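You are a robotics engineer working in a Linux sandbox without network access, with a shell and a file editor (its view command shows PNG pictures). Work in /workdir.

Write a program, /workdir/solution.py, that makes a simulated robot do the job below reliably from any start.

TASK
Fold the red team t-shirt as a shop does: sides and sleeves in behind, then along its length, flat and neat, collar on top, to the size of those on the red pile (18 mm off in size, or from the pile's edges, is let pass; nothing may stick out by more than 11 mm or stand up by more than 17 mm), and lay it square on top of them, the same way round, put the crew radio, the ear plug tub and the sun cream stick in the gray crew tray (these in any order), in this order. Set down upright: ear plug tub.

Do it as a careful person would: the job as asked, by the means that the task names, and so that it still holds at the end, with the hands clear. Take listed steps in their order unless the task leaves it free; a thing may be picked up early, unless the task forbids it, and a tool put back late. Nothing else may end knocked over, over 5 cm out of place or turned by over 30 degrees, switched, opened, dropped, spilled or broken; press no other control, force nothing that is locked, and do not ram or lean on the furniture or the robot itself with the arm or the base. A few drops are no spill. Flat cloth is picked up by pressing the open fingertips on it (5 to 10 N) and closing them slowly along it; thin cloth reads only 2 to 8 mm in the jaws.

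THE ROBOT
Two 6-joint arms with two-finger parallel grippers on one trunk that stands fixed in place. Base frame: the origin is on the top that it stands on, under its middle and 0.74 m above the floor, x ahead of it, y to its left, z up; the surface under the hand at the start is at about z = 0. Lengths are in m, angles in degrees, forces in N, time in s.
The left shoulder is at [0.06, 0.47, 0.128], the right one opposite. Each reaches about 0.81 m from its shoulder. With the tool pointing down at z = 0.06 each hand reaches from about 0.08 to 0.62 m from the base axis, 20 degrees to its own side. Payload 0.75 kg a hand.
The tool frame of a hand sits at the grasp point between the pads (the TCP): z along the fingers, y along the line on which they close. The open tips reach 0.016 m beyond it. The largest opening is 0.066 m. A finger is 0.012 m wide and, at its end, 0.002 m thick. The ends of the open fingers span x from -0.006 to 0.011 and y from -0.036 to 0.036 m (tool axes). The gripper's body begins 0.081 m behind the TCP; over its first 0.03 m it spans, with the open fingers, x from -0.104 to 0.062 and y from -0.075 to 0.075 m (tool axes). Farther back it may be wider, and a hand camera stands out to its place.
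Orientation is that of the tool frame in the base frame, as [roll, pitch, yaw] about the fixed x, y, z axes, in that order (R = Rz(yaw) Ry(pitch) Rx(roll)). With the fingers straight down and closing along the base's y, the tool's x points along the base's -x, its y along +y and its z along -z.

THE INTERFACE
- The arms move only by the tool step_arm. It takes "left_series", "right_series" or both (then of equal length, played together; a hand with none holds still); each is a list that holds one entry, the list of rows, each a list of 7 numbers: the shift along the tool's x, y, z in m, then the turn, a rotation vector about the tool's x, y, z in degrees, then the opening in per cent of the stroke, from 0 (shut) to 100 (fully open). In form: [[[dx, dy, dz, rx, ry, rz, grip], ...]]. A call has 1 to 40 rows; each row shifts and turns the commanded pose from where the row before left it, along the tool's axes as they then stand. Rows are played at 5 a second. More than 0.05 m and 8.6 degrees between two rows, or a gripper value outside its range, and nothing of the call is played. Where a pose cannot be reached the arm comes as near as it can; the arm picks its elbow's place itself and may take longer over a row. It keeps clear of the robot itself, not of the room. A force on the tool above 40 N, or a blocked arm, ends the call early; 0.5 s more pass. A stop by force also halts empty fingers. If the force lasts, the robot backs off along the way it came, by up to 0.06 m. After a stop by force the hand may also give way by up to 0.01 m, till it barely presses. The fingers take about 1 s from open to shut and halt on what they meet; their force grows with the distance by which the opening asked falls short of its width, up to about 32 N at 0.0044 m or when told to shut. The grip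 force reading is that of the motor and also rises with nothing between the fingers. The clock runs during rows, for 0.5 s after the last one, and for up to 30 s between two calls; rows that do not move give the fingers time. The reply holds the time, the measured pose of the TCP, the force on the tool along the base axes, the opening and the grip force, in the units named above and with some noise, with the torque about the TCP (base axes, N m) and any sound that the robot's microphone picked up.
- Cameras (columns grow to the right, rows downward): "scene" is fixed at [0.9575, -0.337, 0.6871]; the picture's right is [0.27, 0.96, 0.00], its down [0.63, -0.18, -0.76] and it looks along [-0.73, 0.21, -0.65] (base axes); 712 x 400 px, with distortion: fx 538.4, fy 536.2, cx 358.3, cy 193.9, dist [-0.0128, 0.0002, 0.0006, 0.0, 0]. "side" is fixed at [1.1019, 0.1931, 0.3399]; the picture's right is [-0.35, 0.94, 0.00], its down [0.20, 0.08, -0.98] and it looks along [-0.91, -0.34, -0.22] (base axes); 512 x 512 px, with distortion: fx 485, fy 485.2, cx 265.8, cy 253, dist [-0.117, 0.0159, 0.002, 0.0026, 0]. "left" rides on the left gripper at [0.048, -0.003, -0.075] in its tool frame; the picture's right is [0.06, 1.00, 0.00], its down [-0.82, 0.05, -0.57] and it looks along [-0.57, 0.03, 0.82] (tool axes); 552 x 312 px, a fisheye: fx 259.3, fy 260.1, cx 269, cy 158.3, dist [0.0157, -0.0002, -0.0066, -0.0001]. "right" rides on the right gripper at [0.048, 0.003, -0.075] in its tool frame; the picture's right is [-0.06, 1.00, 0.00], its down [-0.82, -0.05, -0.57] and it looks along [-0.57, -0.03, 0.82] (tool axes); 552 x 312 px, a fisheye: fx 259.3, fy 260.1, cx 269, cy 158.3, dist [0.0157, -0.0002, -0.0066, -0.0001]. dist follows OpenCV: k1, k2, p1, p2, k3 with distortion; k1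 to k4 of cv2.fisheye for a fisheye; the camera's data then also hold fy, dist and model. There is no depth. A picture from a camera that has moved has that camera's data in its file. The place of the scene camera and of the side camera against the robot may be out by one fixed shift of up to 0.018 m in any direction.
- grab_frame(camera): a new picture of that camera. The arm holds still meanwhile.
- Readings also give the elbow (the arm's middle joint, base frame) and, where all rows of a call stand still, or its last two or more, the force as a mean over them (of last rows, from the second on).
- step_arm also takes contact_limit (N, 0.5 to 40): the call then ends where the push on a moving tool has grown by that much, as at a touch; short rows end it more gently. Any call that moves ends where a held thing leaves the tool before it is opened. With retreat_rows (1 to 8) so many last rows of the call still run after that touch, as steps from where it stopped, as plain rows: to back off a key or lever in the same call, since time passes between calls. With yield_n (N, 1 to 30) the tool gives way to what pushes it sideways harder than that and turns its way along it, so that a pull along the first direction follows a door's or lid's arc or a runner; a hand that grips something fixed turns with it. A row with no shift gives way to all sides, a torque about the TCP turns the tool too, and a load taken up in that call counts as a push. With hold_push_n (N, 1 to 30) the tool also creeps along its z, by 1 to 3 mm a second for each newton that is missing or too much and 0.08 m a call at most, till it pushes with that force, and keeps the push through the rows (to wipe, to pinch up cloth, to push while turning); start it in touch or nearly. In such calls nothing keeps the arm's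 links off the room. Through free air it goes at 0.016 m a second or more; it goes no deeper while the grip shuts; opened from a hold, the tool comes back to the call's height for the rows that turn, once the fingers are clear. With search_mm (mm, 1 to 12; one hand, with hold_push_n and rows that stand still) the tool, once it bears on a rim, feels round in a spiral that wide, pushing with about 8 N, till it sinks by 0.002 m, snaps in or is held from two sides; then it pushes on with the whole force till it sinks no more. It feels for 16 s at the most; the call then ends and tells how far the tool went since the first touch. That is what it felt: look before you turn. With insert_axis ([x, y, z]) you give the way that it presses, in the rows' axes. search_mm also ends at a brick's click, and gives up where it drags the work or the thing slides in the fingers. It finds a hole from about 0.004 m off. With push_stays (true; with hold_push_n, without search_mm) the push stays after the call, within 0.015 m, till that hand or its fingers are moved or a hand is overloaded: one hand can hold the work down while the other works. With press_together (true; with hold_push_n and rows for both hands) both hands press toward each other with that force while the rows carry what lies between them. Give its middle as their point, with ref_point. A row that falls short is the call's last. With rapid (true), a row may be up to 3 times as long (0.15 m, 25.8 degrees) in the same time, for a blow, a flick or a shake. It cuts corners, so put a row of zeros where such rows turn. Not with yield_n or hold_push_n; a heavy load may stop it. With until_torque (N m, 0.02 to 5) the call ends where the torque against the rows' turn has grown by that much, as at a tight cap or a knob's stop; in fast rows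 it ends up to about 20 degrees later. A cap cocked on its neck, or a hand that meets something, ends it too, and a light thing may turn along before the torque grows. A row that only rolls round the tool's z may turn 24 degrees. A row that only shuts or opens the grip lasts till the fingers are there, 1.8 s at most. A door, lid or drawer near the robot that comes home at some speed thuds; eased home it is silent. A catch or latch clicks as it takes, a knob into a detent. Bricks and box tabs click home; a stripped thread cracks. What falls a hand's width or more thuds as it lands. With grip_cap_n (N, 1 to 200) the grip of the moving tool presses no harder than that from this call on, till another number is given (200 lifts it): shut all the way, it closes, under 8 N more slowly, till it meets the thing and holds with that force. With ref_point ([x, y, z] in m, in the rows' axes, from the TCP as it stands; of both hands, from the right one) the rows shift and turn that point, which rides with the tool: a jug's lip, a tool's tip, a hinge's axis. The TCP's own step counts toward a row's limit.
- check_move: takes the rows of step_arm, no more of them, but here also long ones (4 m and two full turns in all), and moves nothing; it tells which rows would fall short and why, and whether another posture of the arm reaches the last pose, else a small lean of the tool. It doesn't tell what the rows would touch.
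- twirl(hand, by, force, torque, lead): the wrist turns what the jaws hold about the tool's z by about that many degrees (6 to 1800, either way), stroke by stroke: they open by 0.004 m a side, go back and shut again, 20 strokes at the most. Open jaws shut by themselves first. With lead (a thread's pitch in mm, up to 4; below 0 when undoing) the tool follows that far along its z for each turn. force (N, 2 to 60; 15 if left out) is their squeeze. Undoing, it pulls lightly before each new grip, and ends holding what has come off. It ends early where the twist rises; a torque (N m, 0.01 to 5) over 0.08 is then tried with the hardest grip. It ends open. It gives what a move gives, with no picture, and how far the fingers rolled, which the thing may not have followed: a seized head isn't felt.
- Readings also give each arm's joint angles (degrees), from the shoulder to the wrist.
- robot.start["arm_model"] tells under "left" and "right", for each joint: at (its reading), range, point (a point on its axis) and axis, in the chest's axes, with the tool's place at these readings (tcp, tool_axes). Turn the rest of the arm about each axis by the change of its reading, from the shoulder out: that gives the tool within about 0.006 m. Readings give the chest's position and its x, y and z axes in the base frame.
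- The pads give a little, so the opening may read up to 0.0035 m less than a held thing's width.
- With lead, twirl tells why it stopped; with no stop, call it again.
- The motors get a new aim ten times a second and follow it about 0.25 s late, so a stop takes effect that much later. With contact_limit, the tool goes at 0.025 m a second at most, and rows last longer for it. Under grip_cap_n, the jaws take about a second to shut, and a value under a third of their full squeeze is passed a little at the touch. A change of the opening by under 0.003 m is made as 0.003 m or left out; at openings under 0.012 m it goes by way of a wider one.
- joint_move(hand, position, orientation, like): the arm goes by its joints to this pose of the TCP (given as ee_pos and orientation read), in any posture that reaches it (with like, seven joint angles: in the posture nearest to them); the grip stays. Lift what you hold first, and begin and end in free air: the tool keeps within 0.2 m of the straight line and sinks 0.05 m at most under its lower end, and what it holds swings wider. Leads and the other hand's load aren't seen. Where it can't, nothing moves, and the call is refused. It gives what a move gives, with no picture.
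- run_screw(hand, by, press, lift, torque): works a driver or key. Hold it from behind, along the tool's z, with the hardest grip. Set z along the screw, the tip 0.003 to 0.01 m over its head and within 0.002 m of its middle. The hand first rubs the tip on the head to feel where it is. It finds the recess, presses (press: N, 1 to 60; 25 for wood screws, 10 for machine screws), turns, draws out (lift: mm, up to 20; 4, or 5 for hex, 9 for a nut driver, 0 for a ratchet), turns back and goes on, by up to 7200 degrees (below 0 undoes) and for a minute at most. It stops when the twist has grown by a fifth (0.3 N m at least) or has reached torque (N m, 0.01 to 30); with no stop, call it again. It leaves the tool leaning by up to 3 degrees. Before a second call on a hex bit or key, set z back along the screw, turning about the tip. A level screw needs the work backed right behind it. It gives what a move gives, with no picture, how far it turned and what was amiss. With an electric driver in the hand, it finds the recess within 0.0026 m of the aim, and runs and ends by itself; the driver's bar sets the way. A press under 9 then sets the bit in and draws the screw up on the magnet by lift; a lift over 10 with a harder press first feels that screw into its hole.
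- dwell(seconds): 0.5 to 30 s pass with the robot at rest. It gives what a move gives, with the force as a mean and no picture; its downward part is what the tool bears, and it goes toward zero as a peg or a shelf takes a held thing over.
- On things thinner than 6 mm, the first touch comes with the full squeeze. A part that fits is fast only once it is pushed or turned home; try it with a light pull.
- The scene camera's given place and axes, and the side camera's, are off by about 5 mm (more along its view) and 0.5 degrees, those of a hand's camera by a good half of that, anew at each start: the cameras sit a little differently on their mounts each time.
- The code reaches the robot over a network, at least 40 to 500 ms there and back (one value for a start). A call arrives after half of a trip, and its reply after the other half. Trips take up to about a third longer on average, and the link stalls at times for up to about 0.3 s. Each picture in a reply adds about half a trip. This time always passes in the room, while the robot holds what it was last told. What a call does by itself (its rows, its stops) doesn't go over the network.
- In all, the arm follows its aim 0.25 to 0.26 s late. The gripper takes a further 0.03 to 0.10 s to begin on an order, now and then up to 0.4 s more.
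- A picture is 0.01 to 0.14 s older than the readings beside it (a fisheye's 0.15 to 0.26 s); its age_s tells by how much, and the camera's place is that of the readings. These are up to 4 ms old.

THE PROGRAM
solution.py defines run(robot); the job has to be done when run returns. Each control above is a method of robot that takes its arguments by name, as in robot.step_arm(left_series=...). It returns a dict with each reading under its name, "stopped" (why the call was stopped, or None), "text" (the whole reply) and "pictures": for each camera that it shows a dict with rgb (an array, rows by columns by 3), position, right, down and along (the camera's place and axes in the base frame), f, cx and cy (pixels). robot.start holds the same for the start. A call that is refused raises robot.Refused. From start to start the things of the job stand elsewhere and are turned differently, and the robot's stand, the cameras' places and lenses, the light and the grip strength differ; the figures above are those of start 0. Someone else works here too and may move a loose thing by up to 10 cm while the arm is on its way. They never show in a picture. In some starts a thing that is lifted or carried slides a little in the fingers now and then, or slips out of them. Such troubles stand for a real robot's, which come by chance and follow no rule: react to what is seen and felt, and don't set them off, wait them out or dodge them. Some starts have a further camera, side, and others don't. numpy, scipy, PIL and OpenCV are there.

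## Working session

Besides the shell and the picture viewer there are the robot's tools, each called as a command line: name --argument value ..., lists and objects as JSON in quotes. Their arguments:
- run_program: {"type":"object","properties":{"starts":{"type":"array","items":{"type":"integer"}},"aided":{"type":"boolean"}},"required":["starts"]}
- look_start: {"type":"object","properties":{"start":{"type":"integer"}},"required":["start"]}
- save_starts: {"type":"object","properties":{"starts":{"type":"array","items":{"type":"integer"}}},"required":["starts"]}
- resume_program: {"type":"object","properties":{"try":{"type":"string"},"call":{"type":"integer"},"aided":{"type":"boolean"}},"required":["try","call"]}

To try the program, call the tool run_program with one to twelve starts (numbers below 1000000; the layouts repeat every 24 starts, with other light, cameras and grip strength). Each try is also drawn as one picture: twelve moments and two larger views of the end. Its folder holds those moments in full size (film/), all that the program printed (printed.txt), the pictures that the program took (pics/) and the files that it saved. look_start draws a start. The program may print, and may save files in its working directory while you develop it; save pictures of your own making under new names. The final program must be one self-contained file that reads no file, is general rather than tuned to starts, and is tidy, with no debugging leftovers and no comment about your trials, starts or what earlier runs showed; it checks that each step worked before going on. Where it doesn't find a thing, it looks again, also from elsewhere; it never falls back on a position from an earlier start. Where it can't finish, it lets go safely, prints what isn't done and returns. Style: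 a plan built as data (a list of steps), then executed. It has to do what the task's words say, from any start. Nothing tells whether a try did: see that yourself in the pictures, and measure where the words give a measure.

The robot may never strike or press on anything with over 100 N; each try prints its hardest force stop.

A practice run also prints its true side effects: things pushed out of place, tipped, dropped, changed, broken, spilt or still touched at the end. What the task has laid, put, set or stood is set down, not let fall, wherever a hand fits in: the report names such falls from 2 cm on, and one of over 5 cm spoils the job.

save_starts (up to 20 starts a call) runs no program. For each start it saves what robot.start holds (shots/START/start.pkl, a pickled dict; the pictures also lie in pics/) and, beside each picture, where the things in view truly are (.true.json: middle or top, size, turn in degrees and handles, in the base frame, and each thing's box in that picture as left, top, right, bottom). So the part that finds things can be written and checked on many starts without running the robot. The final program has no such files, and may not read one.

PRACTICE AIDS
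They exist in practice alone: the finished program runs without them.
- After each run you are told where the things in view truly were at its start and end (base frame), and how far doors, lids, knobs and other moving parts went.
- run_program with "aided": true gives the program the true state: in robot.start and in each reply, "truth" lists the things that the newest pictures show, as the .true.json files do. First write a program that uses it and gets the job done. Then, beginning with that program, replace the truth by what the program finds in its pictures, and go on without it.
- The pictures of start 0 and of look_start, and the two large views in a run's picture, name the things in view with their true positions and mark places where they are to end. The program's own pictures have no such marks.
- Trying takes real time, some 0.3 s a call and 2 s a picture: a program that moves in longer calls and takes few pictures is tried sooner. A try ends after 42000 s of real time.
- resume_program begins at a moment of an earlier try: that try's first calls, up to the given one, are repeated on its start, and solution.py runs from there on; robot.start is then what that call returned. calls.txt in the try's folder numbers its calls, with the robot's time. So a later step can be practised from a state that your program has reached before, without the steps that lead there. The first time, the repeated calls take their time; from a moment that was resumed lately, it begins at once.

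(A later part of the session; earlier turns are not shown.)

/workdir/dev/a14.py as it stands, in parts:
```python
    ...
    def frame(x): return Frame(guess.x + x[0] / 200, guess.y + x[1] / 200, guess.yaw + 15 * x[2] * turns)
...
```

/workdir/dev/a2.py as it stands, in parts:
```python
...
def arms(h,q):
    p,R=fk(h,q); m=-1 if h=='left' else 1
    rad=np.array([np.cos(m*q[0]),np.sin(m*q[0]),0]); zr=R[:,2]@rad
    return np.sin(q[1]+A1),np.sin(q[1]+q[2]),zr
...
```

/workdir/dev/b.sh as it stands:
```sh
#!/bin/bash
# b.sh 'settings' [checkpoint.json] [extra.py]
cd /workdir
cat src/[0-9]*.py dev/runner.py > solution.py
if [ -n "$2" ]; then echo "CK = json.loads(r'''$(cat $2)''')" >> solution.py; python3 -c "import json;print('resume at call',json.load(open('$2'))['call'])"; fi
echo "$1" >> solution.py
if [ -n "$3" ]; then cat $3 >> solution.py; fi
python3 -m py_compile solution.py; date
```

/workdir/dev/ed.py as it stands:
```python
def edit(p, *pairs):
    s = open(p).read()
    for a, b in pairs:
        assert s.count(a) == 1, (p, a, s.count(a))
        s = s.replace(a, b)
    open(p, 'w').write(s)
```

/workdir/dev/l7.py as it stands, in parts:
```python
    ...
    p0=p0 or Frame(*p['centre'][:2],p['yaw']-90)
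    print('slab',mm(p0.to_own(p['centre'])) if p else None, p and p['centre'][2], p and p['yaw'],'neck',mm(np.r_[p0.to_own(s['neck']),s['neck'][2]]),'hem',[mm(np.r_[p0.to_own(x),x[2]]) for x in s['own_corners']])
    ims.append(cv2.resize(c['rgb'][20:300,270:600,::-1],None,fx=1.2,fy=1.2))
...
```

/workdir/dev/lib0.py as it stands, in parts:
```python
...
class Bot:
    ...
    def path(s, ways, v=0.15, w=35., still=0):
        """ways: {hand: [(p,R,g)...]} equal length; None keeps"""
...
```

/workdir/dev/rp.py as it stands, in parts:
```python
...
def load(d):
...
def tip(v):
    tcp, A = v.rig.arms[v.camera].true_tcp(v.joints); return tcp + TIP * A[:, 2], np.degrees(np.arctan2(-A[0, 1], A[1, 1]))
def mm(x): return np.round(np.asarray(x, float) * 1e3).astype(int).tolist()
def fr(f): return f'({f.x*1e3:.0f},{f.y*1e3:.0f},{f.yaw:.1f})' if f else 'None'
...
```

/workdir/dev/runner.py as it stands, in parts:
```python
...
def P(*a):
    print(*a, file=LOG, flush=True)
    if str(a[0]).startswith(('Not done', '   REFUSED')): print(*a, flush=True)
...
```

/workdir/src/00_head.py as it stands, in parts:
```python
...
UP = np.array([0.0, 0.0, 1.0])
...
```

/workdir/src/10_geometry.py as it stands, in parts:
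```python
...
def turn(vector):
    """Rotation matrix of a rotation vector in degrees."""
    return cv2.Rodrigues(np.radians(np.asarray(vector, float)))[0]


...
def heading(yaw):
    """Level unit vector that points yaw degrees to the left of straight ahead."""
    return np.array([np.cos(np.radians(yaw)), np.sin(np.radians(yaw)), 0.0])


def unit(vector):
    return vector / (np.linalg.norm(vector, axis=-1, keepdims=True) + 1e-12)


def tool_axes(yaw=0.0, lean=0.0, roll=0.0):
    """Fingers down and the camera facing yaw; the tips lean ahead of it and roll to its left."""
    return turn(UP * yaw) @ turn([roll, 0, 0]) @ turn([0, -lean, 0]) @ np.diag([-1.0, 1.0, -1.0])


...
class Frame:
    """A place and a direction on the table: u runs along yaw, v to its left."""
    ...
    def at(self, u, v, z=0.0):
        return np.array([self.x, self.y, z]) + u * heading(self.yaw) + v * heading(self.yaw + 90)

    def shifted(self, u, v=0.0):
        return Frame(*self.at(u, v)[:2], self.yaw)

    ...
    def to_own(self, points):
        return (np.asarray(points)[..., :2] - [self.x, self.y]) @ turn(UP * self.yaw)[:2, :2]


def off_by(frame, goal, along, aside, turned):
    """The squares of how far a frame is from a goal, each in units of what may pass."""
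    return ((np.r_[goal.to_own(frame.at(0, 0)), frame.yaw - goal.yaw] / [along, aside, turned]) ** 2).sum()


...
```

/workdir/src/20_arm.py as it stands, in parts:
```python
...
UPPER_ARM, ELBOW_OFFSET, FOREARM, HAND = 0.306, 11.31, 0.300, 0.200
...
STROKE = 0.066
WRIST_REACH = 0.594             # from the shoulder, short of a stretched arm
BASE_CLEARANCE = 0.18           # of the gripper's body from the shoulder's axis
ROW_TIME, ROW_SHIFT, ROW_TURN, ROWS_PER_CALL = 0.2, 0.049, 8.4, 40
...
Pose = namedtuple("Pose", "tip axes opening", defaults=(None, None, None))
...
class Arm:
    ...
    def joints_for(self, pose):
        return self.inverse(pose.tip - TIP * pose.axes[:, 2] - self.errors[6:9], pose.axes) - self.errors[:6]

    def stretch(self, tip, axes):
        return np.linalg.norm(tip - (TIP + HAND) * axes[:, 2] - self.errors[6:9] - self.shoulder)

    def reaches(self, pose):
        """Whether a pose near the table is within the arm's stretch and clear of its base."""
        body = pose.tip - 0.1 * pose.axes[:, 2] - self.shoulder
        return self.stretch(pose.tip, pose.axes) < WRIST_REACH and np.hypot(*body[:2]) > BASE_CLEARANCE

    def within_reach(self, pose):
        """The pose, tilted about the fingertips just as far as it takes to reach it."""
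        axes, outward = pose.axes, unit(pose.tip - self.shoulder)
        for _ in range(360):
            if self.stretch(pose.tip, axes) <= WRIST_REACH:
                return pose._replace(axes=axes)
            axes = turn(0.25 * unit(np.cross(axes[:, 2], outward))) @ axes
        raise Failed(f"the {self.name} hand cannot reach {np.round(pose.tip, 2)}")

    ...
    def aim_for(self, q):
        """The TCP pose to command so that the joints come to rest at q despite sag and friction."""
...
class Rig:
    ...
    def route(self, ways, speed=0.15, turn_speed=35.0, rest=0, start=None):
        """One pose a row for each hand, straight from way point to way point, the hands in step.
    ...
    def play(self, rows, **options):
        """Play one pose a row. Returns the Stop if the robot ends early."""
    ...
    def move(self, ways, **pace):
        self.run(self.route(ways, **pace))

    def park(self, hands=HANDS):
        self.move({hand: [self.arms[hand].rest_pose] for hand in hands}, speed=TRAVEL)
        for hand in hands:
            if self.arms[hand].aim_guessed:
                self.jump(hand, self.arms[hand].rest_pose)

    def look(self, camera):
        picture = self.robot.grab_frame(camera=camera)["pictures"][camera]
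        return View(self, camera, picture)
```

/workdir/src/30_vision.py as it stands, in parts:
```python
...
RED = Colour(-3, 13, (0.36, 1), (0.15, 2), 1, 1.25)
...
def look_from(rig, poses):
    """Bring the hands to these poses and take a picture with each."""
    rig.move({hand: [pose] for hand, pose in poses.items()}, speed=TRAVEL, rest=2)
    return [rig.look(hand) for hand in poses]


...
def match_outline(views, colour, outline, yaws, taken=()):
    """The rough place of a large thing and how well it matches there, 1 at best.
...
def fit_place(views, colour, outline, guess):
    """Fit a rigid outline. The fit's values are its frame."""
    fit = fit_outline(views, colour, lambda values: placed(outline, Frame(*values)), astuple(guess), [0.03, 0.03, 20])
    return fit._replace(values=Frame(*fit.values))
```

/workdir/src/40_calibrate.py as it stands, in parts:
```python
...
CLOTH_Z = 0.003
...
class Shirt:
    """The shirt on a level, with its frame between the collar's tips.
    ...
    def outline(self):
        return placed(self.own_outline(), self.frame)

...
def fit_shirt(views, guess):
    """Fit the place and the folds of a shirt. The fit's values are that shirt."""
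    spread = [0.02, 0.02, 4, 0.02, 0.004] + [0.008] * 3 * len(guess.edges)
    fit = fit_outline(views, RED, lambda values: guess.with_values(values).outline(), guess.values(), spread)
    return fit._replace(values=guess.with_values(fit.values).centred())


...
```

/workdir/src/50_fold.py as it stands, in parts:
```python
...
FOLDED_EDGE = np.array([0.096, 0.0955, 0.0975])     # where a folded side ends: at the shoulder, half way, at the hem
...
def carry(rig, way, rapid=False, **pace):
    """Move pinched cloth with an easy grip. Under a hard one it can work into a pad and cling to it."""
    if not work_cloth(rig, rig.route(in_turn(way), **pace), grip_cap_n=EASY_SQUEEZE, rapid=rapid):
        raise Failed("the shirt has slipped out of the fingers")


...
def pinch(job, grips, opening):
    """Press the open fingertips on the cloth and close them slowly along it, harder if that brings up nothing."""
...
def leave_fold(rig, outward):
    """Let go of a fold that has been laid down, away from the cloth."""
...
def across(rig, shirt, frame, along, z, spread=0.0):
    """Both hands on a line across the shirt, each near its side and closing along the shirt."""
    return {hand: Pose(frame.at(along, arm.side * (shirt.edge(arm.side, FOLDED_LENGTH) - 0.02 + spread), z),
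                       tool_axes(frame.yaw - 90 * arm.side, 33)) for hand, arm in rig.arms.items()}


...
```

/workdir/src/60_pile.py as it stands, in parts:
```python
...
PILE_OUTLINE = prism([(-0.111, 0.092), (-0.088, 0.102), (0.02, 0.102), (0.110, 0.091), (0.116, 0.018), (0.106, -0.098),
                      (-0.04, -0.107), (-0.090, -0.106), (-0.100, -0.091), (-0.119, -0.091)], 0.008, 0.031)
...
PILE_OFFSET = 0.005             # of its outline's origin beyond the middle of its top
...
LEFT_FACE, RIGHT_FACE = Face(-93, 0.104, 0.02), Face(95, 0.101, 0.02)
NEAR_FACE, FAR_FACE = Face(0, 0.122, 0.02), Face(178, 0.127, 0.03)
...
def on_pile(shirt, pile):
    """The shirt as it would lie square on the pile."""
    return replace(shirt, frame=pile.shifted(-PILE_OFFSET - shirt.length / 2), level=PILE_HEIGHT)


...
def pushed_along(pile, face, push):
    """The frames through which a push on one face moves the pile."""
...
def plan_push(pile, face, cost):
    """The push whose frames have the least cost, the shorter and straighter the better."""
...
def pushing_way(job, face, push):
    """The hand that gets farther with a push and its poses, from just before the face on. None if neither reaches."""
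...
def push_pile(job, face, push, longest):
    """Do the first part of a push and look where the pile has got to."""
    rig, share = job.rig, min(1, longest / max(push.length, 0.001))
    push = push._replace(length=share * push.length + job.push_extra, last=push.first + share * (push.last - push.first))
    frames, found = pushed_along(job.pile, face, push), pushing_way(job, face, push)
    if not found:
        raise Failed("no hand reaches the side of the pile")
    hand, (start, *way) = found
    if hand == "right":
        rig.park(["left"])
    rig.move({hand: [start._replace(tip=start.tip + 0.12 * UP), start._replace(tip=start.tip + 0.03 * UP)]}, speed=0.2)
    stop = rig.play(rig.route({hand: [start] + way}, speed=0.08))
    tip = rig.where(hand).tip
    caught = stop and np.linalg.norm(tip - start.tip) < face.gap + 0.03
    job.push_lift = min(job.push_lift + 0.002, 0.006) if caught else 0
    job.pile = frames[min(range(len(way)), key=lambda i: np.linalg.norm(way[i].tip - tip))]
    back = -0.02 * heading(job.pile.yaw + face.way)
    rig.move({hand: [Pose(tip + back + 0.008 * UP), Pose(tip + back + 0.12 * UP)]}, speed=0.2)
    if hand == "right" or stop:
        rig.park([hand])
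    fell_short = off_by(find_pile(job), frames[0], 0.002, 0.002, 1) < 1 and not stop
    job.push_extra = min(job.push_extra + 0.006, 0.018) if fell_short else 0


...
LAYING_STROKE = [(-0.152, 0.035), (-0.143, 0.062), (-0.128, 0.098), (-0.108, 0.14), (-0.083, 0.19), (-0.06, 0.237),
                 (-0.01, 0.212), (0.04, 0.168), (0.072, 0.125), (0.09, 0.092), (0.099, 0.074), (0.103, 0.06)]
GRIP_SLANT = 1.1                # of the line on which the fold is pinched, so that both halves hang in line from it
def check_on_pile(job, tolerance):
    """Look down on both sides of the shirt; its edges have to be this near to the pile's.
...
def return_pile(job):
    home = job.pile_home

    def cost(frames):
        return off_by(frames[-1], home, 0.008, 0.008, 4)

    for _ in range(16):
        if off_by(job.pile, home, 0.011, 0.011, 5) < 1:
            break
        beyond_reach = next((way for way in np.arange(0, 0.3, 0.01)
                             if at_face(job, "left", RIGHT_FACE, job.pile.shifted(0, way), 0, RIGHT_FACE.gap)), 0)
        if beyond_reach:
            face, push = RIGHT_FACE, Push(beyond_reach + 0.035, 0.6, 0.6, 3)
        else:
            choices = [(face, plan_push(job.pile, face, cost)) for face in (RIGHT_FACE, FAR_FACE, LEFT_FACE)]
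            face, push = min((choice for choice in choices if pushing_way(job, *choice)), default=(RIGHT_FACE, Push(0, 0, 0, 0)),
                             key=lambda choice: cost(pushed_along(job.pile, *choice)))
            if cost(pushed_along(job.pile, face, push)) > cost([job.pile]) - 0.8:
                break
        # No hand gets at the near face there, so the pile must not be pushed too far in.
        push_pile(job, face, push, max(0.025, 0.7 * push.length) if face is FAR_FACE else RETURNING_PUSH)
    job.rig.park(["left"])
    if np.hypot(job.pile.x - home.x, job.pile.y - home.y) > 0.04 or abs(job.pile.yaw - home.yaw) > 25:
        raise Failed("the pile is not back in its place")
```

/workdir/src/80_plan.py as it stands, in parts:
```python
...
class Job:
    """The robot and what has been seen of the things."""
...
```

```bash
cd /workdir; export OMP_NUM_THREADS=1
cat > dev/rt.py <<'E'
# rt.py RUN..: return track as the program fits it (shirt outline), relative to home
import sys; sys.path.insert(0,'/workdir/dev')
from rp import *
from multiprocessing import Pool
def track(d):
    rig,views=load(d)
    pairs=[(a,b) for a,b in zip(views,views[1:]) if a.camera=='left' and b.camera=='right' and b.n==a.n+1 and abs(tip(a)[1]-tip(b)[1])<8 and abs(tip(a)[0][2]-.2)<.012 and a.n>100]
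    hv=[v for v in views[19:] if v.camera=='left'][1]
    q,_=match_outline([hv],RED,PILE_OUTLINE,range(-45,46,5),[Shirt(Frame(*rig.open)).outline()]); home=fit_place([hv],RED,PILE_OUTLINE,q).values
    a,b=pairs[-1]; g=Frame(*((tip(a)[0]+tip(b)[0])/2)[:2],(tip(a)[1]+tip(b)[1])/2).shifted(.15)
    S=fit_shirt([a,b],on_pile(Shirt(g,.244,{1:FOLDED_EDGE,-1:FOLDED_EDGE}),g)).values; T=[g]
    for v in views:
        if v.camera=='left' and v.n>b.n:
            q,_=match_outline([v],RED,PILE_OUTLINE,range(-45,46,5)); f=fit_shirt([v],on_pile(S,q)).values; T.append(f.frame.shifted(PILE_OFFSET+f.length/2))
    return rig,S,home,T
def one(d):
    try:
        rig,S,home,T=track(d)
        return f"{d[-3:]} home {fr(home)} n {len(T)-1} err {mm(home.to_own(T[-1].at(0,0)))} {T[-1].yaw-home.yaw:.0f} | "+' '.join(f'{f.x*1e3:.0f},{f.y*1e3:.0f},{f.yaw:.0f}' for f in T)
    except Exception as e: return f'{d[-3:]} {e!r}'
if __name__=='__main__':
    print(*Pool(4).map(one,[d for a in sys.argv[1:] for d in sorted(glob.glob(f'/workdir/runs/{a}*'))]),sep='\n')
E
python3 dev/rt.py 132 133 134
```

```text
516 home (400,457,-2.0) n 6 err [-1, 3] 1 | 471,44,1 462,45,-0 447,172,6 443,196,7 430,247,10 401,438,0 399,460,-1
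517 home (485,427,-3.7) n 6 err [-35, 2] -0 | 492,31,-0 469,164,4 465,195,5 464,218,6 454,272,8 451,438,-6 450,431,-4
518 home (361,423,17.1) n 6 err [-4, -2] 4 | 470,-21,-6 456,163,2 454,181,4 452,197,7 443,252,4 389,434,18 359,420,21
519 home (423,472,4.1) n 6 err [-7, 6] 1 | 482,34,-1 460,168,2 458,184,0 457,198,-1 444,393,-1 434,476,1 416,477,5
520 home (383,483,-18.0) n 5 err [-2, 1] -1 | 471,40,-4 460,195,0 456,248,1 424,433,-1 375,441,-9 381,485,-19
521 home (349,508,18.7) n 6 err [4, 5] 1 | 476,41,1 459,156,6 454,184,9 451,198,10 436,259,10 380,445,17 351,514,19
522 home (408,422,-13.6) n 8 err [1, -5] 3 | 507,-1,3 484,112,8 478,141,10 474,161,11 466,197,6 457,266,3 429,425,-8 410,431,-10 407,417,-11
523 home (384,478,6.7) n 7 err [-2, 8] -0 | 497,29,-2 479,162,1 476,195,2 474,217,1 470,274,1 422,466,9 387,464,9 381,486,6
524 home (330,536,23.4) n 10 err [-11, 6] -1 | 482,43,0 463,156,3 460,180,3 456,204,4 446,264,6 390,459,18 341,555,23 314,547,23 317,540,22 317,538,22 317,537,22
525 home (419,477,12.4) n 4 err [-16, 3] -1 | 461,34,-5 443,196,5 437,238,9 413,426,8 403,476,11
526 home (382,475,12.4) n 8 err [0, 2] -2 | 493,36,0 474,147,2 471,170,1 469,201,1 467,257,-5 428,444,10 413,490,11 383,487,10 382,477,10
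527 home (427,520,14.9) n 6 err [-21, 4] -2 | 481,39,2 458,153,7 451,191,9 448,208,10 434,256,13 419,445,3 406,519,13
528 home (340,548,28.1) n 7 err [-15, 2] 3 | 486,35,-1 468,169,7 463,208,7 454,275,5 402,468,22 347,563,30 324,546,31 326,543,31
529 home (361,491,0.9) n 6 err [-3, 9] -1 | 488,45,2 471,146,3 468,192,2 464,268,-4 422,463,10 364,460,4 359,500,-0
530 home (407,403,-0.7) n 5 err [2, 8] -2 | 480,-12,-4 467,182,-0 470,221,-2 438,413,0 411,417,-2 410,410,-3
531 home (414,474,-1.8) n 6 err [-3, -1] 2 | 487,41,-2 471,156,2 467,191,2 464,219,3 439,407,1 431,475,-1 411,473,0
532 home (397,490,-12.6) n 7 err [-1, 1] 5 | 486,46,1 467,157,7 459,192,11 455,209,8 447,252,9 419,432,-2 418,485,-6 396,490,-7
533 home (384,480,4.2) n 8 err [-3, -1] 7 | 487,26,-7 480,176,2 479,201,5 479,272,-7 445,459,17 401,456,13 392,483,10 380,483,11 381,479,11
534 home (323,494,27.3) n 9 err [-6, -2] 3 | 477,29,-4 461,181,2 461,203,3 455,250,3 394,436,25 340,514,32 313,494,35 319,488,33 314,494,31 318,490,30
535 home (372,476,20.3) n 7 err [5, 3] 2 | 505,34,-1 487,144,5 488,177,7 484,207,2 486,274,-12 441,459,25 394,446,23 375,481,23
536 home (356,475,-21.0) n 9 err [-2, 2] 5 | 491,19,-2 474,171,2 473,198,2 466,272,-0 419,460,8 356,461,-0 355,493,-6 354,473,-11 355,486,-15 354,478,-16
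537 home (365,529,-16.6) n 8 err [-2, 0] 5 | 487,37,-1 466,170,1 467,201,-1 466,216,-3 432,405,7 410,540,-7 379,546,-8 373,529,-12 363,530,-12
538 home (402,476,17.3) n 5 err [1, 3] -1 | 481,34,-3 466,185,3 466,199,5 456,260,4 412,448,14 402,479,17
539 home (423,495,5.3) n 6 err [-3, 3] -0 | 498,36,1 477,151,5 473,177,5 468,205,6 458,265,5 427,455,5 420,497,5
540 home (399,457,-1.9) n 6 err [5, 5] -2 | 474,43,-1 458,177,-0 457,201,-2 441,397,-2 434,468,1 406,473,-3 404,462,-4
541 home (483,428,-3.4) n 5 err [-45, 0] -3 | 485,51,2 464,159,9 458,187,12 455,211,7 443,258,12 438,430,-7
542 home (363,424,17.2) n 8 err [0, 2] 6 | 483,-16,-7 476,176,-0 475,202,-0 472,266,-1 406,455,25 376,436,23 358,431,24 361,426,23 362,425,23
543 home (426,471,4.0) n 6 err [-11, 1] -1 | 478,41,0 471,42,-1 460,171,5 455,194,6 446,255,6 418,444,3 415,470,3
544 home (382,484,-17.4) n 9 err [-1, 0] 4 | 484,26,-3 469,160,2 465,197,4 456,263,4 423,451,-1 382,457,-4 384,492,-10 382,481,-12 383,488,-13 382,484,-13
545 home (350,507,18.8) n 7 err [-2, 6] 1 | 484,52,3 466,145,7 461,175,8 456,202,8 440,263,7 384,453,17 357,517,20 346,513,20
546 home (408,423,-13.4) n 6 err [8, 3] -0 | 493,-21,-3 471,173,1 473,206,-0 472,259,-5 454,434,-8 422,440,-10 417,425,-14
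547 home (388,477,6.5) n 7 err [10, 7] -1 | 500,33,-1 484,152,0 482,195,-0 480,225,-1 445,422,8 422,500,8 398,499,8 397,485,6
548 home (330,537,23.5) n 8 err [-2, 2] -0 | 484,44,1 463,159,7 459,179,10 456,194,10 449,261,-6 412,455,18 353,559,26 324,546,25 327,538,23
549 home (420,476,12.1) n 5 err [9, 3] -1 | 485,32,-3 472,165,1 469,204,2 464,262,-1 435,453,9 427,481,11
550 home (383,474,12.2) n 8 err [3, 6] -3 | 509,43,1 491,118,2 486,167,3 482,197,2 480,213,1 476,274,-4 427,464,13 391,459,12 384,481,9
551 home (426,520,14.9) n 6 err [-6, 7] 1 | 489,27,0 468,155,6 465,175,8 462,191,9 456,260,-3 437,457,9 418,525,16
```

```bash
cd /workdir; export OMP_NUM_THREADS=1; cat > dev/e50.py <<'E'
import sys; sys.path.insert(0,'/workdir/dev')
from rt import *
rig,S,home,T=track('/workdir/runs/134_start547'); job=Job(rig,S,T[-1],home)
cost=lambda frames: off_by(frames[-1], home, 0.008, 0.008, 4)
print(off_by(job.pile, home, 0.011, 0.011, 5),cost([job.pile]))
arm=rig.arms['left']
for face in (RIGHT_FACE,FAR_FACE,LEFT_FACE):
    p=plan_push(job.pile,face,cost); w=pushing_way(job,face,p); print(face,np.array(p),cost(pushed_along(job.pile,face,p)),w and w[0])
    if w:
        s=w[1][0]
        for dz in (0.12,0.03,0): q=arm.within_reach(s._replace(tip=s.tip+dz*UP)); print('   ',mm(q.tip),arm.joints_for(q).round(1),arm.stretch(q.tip,q.axes), np.linalg.norm((lambda t:t[0]-HAND*t[1][:,2]-arm.shoulder)(arm.aim_for(arm.joints_for(q)))))
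print(arm.errors)
st=pickle.load(open(glob.glob('/workdir/shots/*/start.pkl')[0],'rb')); print([j['range'] for j in st['arm_model']['left']['joints']] if 'joints' in st['arm_model']['left'] else st['arm_model']['left'])
E
python3 dev/e50.py
```

```text
1.3309250641258141 2.5057335148808684
Face(way=95, depth=0.101, gap=0.02) [ 0.     2.997 -0.985  1.116] 2.5057335148808684 left
    [432, 369, 126] [ -26.1   18.3   86.3   19.3   95.9 -132.9] 0.4778161092194772 0.4816113900600411
    [432, 369, 36] [ -26.1   24.9   94.4   19.7   82.2 -138.5] 0.45024319264833973 0.45428099693411
    [432, 369, 6] [ -26.1   27.9   95.9   20.1   78.  -140.2] 0.44473493824038624 0.44879139671723506
Face(way=178, depth=0.127, gap=0.03) [0.011 1.772 1.047 7.   ] 0.6922884564326024 left
    [552, 526, 123] [  7.1  47.9  33.3  -1.2 118.7   0.2] 0.5938821836570886 0.5950918525425731
    [552, 526, 33] [  7.1  57.6  33.8  -1.3 115.7   0. ] 0.5933286834730818 0.5945456877189159
    [552, 526, 3] [  7.1  61.   33.4  -1.3 114.3  -0. ] 0.593822438389644 0.5950097672864363
Face(way=-93, depth=0.104, gap=0.02) [ 0.009  0.695  1.497 -7.   ] 1.136859233587689 left
    [392, 609, 126] [ 37.3  12.3  95.1 -25.5  91.8 125.1] 0.4477880291058441 0.4519614823887609
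    [392, 609, 36] [ 37.3  19.7 103.1 -26.4  77.7 131.2] 0.41824014310803176 0.4226097672615733
    [392, 609, 6] [ 37.3  23.  104.6 -27.1  73.3 133.3] 0.4123045598493147 0.416679413519052
[-1.02  -0.204  0.971  2.493 -3.386  2.671 -0.    -0.     0.002 -0.002 -0.     0.001 -0.411 -0.213  0.018]
{'at': [64.75, 49.98, 0.0, 14.28, 0.13, 116.4, 64.49], 'range': [[-175.0, 175.0], [-104.0, 70.0], [0.0, 0.0], [2.0, 178.0], [-175.0, 175.0], [-105.0, 126.0], [-175.0, 175.0]], 'point': [[0.06, 0.47, -0.048], [0.06, 0.47, 0.0], [0.06, 0.47, 0.0], [0.1743, 0.2276, 0.1474], [0.2512, 0.0646, 0.2342], [0.2896, -0.0168, 0.2777], [0.2889, -0.0158, 0.1729]], 'axis': [[0.0, 0.0, -1.0], [0.9045, 0.4266, 0.0], [0.0, 0.0, 0.0], [0.9045, 0.4266, 0.0], [-0.3842, 0.8147, -0.4344], [0.9049, 0.4257, -0.002], [0.0067, -0.0095, 0.9999]], 'slides': [False, False, False, False, False, False, False], 'tcp': [0.2883, -0.0149, 0.0779], 'tool_axes': [[-1.0, 0.0047, 0.0059], [0.0048, 0.9999, 0.0095], [-0.0059, 0.0095, -0.9999]]}
```

```bash
cd /workdir; export OMP_NUM_THREADS=1; cat > solution.py <<'E'
def run(robot):
    print(robot.start["stopped"]); print(robot.start["text"][:1200])
E
```

```text
(no output)
```

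resume_program --try "134_start547" --call 194

```text
start 547: the program ran to its end; ended at 357 s after 0 calls; force stops 0; side effects: none; picture: runs/135_start547/film.png
truly, at the start (base frame, m): red team t-shirt middle [0.371, 0.05, 0.002], its own corners (two of the hem, then the upper outer ends) [[0.631, -0.132, 0.002], [0.631, 0.232, 0.003], [0.244, 0.324, 0.003], [0.244, -0.224, 0.003]], the middle of its top edge [0.147, 0.05, 0.002], 100% lying open; crew radio middle [0.562, -0.198, 0.015], turned 100.0 degrees; gray crew tray top [0.385, -0.35, 0.004], turned 90.0 degrees; ear plug tub middle [0.589, -0.319, 0.023], turned 123.0 degrees; sun cream stick middle [0.559, -0.413, 0.035], turned 108.0 degrees; folded team t-shirt middle [0.381, 0.474, 0.031], turned 97.0 degrees; folded team t-shirt middle [0.38, 0.466, 0.01], turned 94.0 degrees; gray crew tray middle [0.385, -0.35, 0.015], turned 90.0 degrees
truly, at the end (base frame, m): red team t-shirt middle [0.402, 0.488, 0.051], its own corners (two of the hem, then the upper outer ends) [[0.283, 0.416, 0.051], [0.27, 0.514, 0.048], [0.364, 0.411, 0.056], [0.363, 0.541, 0.051]], the middle of its top edge [0.287, 0.493, 0.049], 27% lying open; crew radio middle [0.562, -0.198, 0.015], turned 100.0 degrees; gray crew tray top [0.385, -0.35, 0.004], turned 90.0 degrees; ear plug tub middle [0.589, -0.319, 0.023], turned 123.0 degrees; sun cream stick middle [0.559, -0.413, 0.035], turned 108.0 degrees; folded team t-shirt middle [0.393, 0.478, 0.031], turned 98.0 degrees; folded team t-shirt middle [0.388, 0.472, 0.01], turned 98.0 degrees; gray crew tray middle [0.385, -0.35, 0.015], turned 90.0 degrees
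None
time_s: 356.9
left_ee_pos: [0.5152, 0.5216, 0.1672]
left_orientation: [-178.4, -26.8, -174.4]
left_ft_force: [-14.6, -2.3, -4.4]
left_wrist_torque: [-0.03, -0.14, 0.0]
left_width: 0.066
left_grip_force: 0.1
left_joint angles: [-6.9, 44.1, 0.0, 37.5, 1.2, 125.2, -0.5]
left_elbow: [0.3101, 0.5, 0.3021]
left hand out of reach, approached as far as the arm can: row 7 (row 7: joint 5 at its end (1 is at the shoulder); short by 0.005 m and 0.0 degrees)
right_ee_pos: [0.2329, -0.3628, 0.2561]
right_orientation: [-179.5, -1.7, 175.9]
right_ft_force: [0.8, 0.0, -0.8]
right_wrist_torque: [0.03, -0.02, -0.03]
right_width: 0.066
right_grip_force: 0.2
right_joint angles: [31.3, -28.1, 0.0, 111.4, 0.6, 98.4, 35.3]
right_elbow: [-0.0159, -0.5161, 0.421]
left joints allow a turn about the tool's z of: [170.0, -170.0]
chest position: [-0.0002, -0.0001, 0.1279]
chest axes: [[1.0, 0.0, 0.0], [0.0, 1.0, 0.0], [0.0, 0.0, 1.0]]
```

```bash
cd /workdir; export OMP_NUM_THREADS=1; python3 - <<'E'
import sys; sys.path.insert(0,'dev')
from ed import edit
edit('src/20_arm.py',
("BASE_CLEARANCE = 0.18 ","WRIST_BEND = 124.5              # short of that joint's end\nBASE_CLEARANCE = 0.18 "),
('''    def reaches(self, pose):
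        """Whether a pose near the table is within the arm's stretch and clear of its base."""
        body = pose.tip - 0.1 * pose.axes[:, 2] - self.shoulder
        return self.stretch(pose.tip, pose.axes) < WRIST_REACH and np.hypot(*body[:2]) > BASE_CLEARANCE
''','''    def joints_allow(self, pose):
        return self.stretch(pose.tip, pose.axes) <= WRIST_REACH and self.joints_for(pose)[4] <= WRIST_BEND

    def reaches(self, pose):
        """Whether the joints allow a pose near the table, with the gripper clear of the arm's base."""
        body = pose.tip - 0.1 * pose.axes[:, 2] - self.shoulder
        return self.joints_allow(pose) and np.hypot(*body[:2]) > BASE_CLEARANCE
'''),
('''        axes, outward = pose.axes, unit(pose.tip - self.shoulder)
        for _ in range(360):
            if self.stretch(pose.tip, axes) <= WRIST_REACH:
                return pose._replace(axes=axes)
            axes = turn(0.25 * unit(np.cross(axes[:, 2], outward))) @ axes
''','''        outward = unit(pose.tip - self.shoulder)
        for _ in range(360):
            if self.joints_allow(pose):
                return pose
            pose = pose._replace(axes=turn(0.25 * unit(np.cross(pose.axes[:, 2], outward))) @ pose.axes)
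'''))
edit('src/60_pile.py',
('''    rig.move({hand: [start._replace(tip=start.tip + 0.12 * UP), start._replace(tip=start.tip + 0.03 * UP)]}, speed=0.2)
    stop = rig.play(rig.route({hand: [start] + way}, speed=0.08))
''','''    approach = [start._replace(tip=start.tip + rise * UP) for rise in (0.12, 0.03)]
    stop = rig.play(rig.route({hand: approach}, speed=0.2)) or rig.play(rig.route({hand: [start] + way}, speed=0.08))
'''),
('''            choices = [(face, plan_push(job.pile, face, cost)) for face in (RIGHT_FACE, FAR_FACE, LEFT_FACE)]
''','''            # The near face lies under the shirt's loose ends, so it is pushed only where there is need.
            faces = [RIGHT_FACE, FAR_FACE, LEFT_FACE] + [NEAR_FACE] * int(home.to_own(job.pile.at(0, 0))[0] < -0.025)
            choices = [(face, plan_push(job.pile, face, cost)) for face in faces]
'''),
('''        # No hand gets at the near face there, so the pile must not be pushed too far in.
''','''        # Close to the robot no hand gets at the near face, so the pile must not be pushed too far in.
'''))
E
cat > dev/x_fol.py <<'E'

def slabs(job, tag):
    rig = job.rig; rig.look('scene'); M = rig.robot.merged; p = job.pile.shifted(-PILE_OFFSET); o = {}
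    for k, t in M.items():
        if 'folded' in k[0]: o['up' if k[1] else 'low'] = p.to_own(np.array(t['centre']))
        if k[0] == 'red team t-shirt': o['mid'] = p.to_own(np.array(t['centre'])); o['neck'] = p.to_own(np.array(t['neck'])); o['hem'] = p.to_own(np.array(t['own_corners'][:2]))[:, 0]; o['hemz'] = np.array(t['own_corners'])[:2, 2]; o['top'] = t['top_z']
    P('   SLABS', tag, ' '.join(f'{k} {mm(v)}' for k, v in sorted(o.items()))); return o
def lay_x(job):
    rig, shirt, pile = job.rig, job.shirt, job.pile
    room = shirt.frame.to_own(pile.at(-NEAR_FACE.depth, 0))[0]
    line = shirt.frame.shifted(min(shirt.length - 0.014, room - 0.026)); slabs(job, 'before')
    pinch(job, across(rig, shirt, replace(line, yaw=line.yaw + GRIP_SLANT), 0, CLOTH_Z + 0.004), 0.04)
    carry(rig, [across(rig, shirt, pile, along, z, 0.002) for along, z in LAYING_STROKE], rapid=True, speed=0.7, turn_speed=100)
    P('   HELD views', len(VIEWS)); rig.look('left'); rig.look('right'); slide = slabs(job, 'held')['up'][0]
    if slide > 0.008:
        extra = min(slide - 0.004, 0.03)
        carry(rig, [across(rig, shirt, pile, 0.103 + extra * s, z, 0.002) for s, z in ((0.5, 0.066), (1, 0.06))], speed=0.08)
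        rig.look('left'); rig.look('right'); slabs(job, 'followed')
    leave_fold(rig, heading(pile.yaw)); slabs(job, 'left')
    job.shirt = on_pile(replace(shirt, edges=dict.fromkeys(shirt.edges, FOLDED_EDGE), skew=0), pile)
    check_on_pile(job, 0.035)
    P('   FAR views', len(VIEWS))
    look_from(rig, {h: Pose(pile.at(0.09, a.side * 0.15, 0.16), tool_axes(pile.yaw - 90 * a.side, 10), STROKE) for h, a in rig.arms.items()}); rig.park()
PLAN = [s._replace(action=lay_x) if s.name == 'lay' else s for s in PLAN]
E
dev/b.sh "STOP='lay'; SNAP=False; SIDES=()" "" dev/x_fol.py
```

```text
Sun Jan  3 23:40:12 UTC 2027
```

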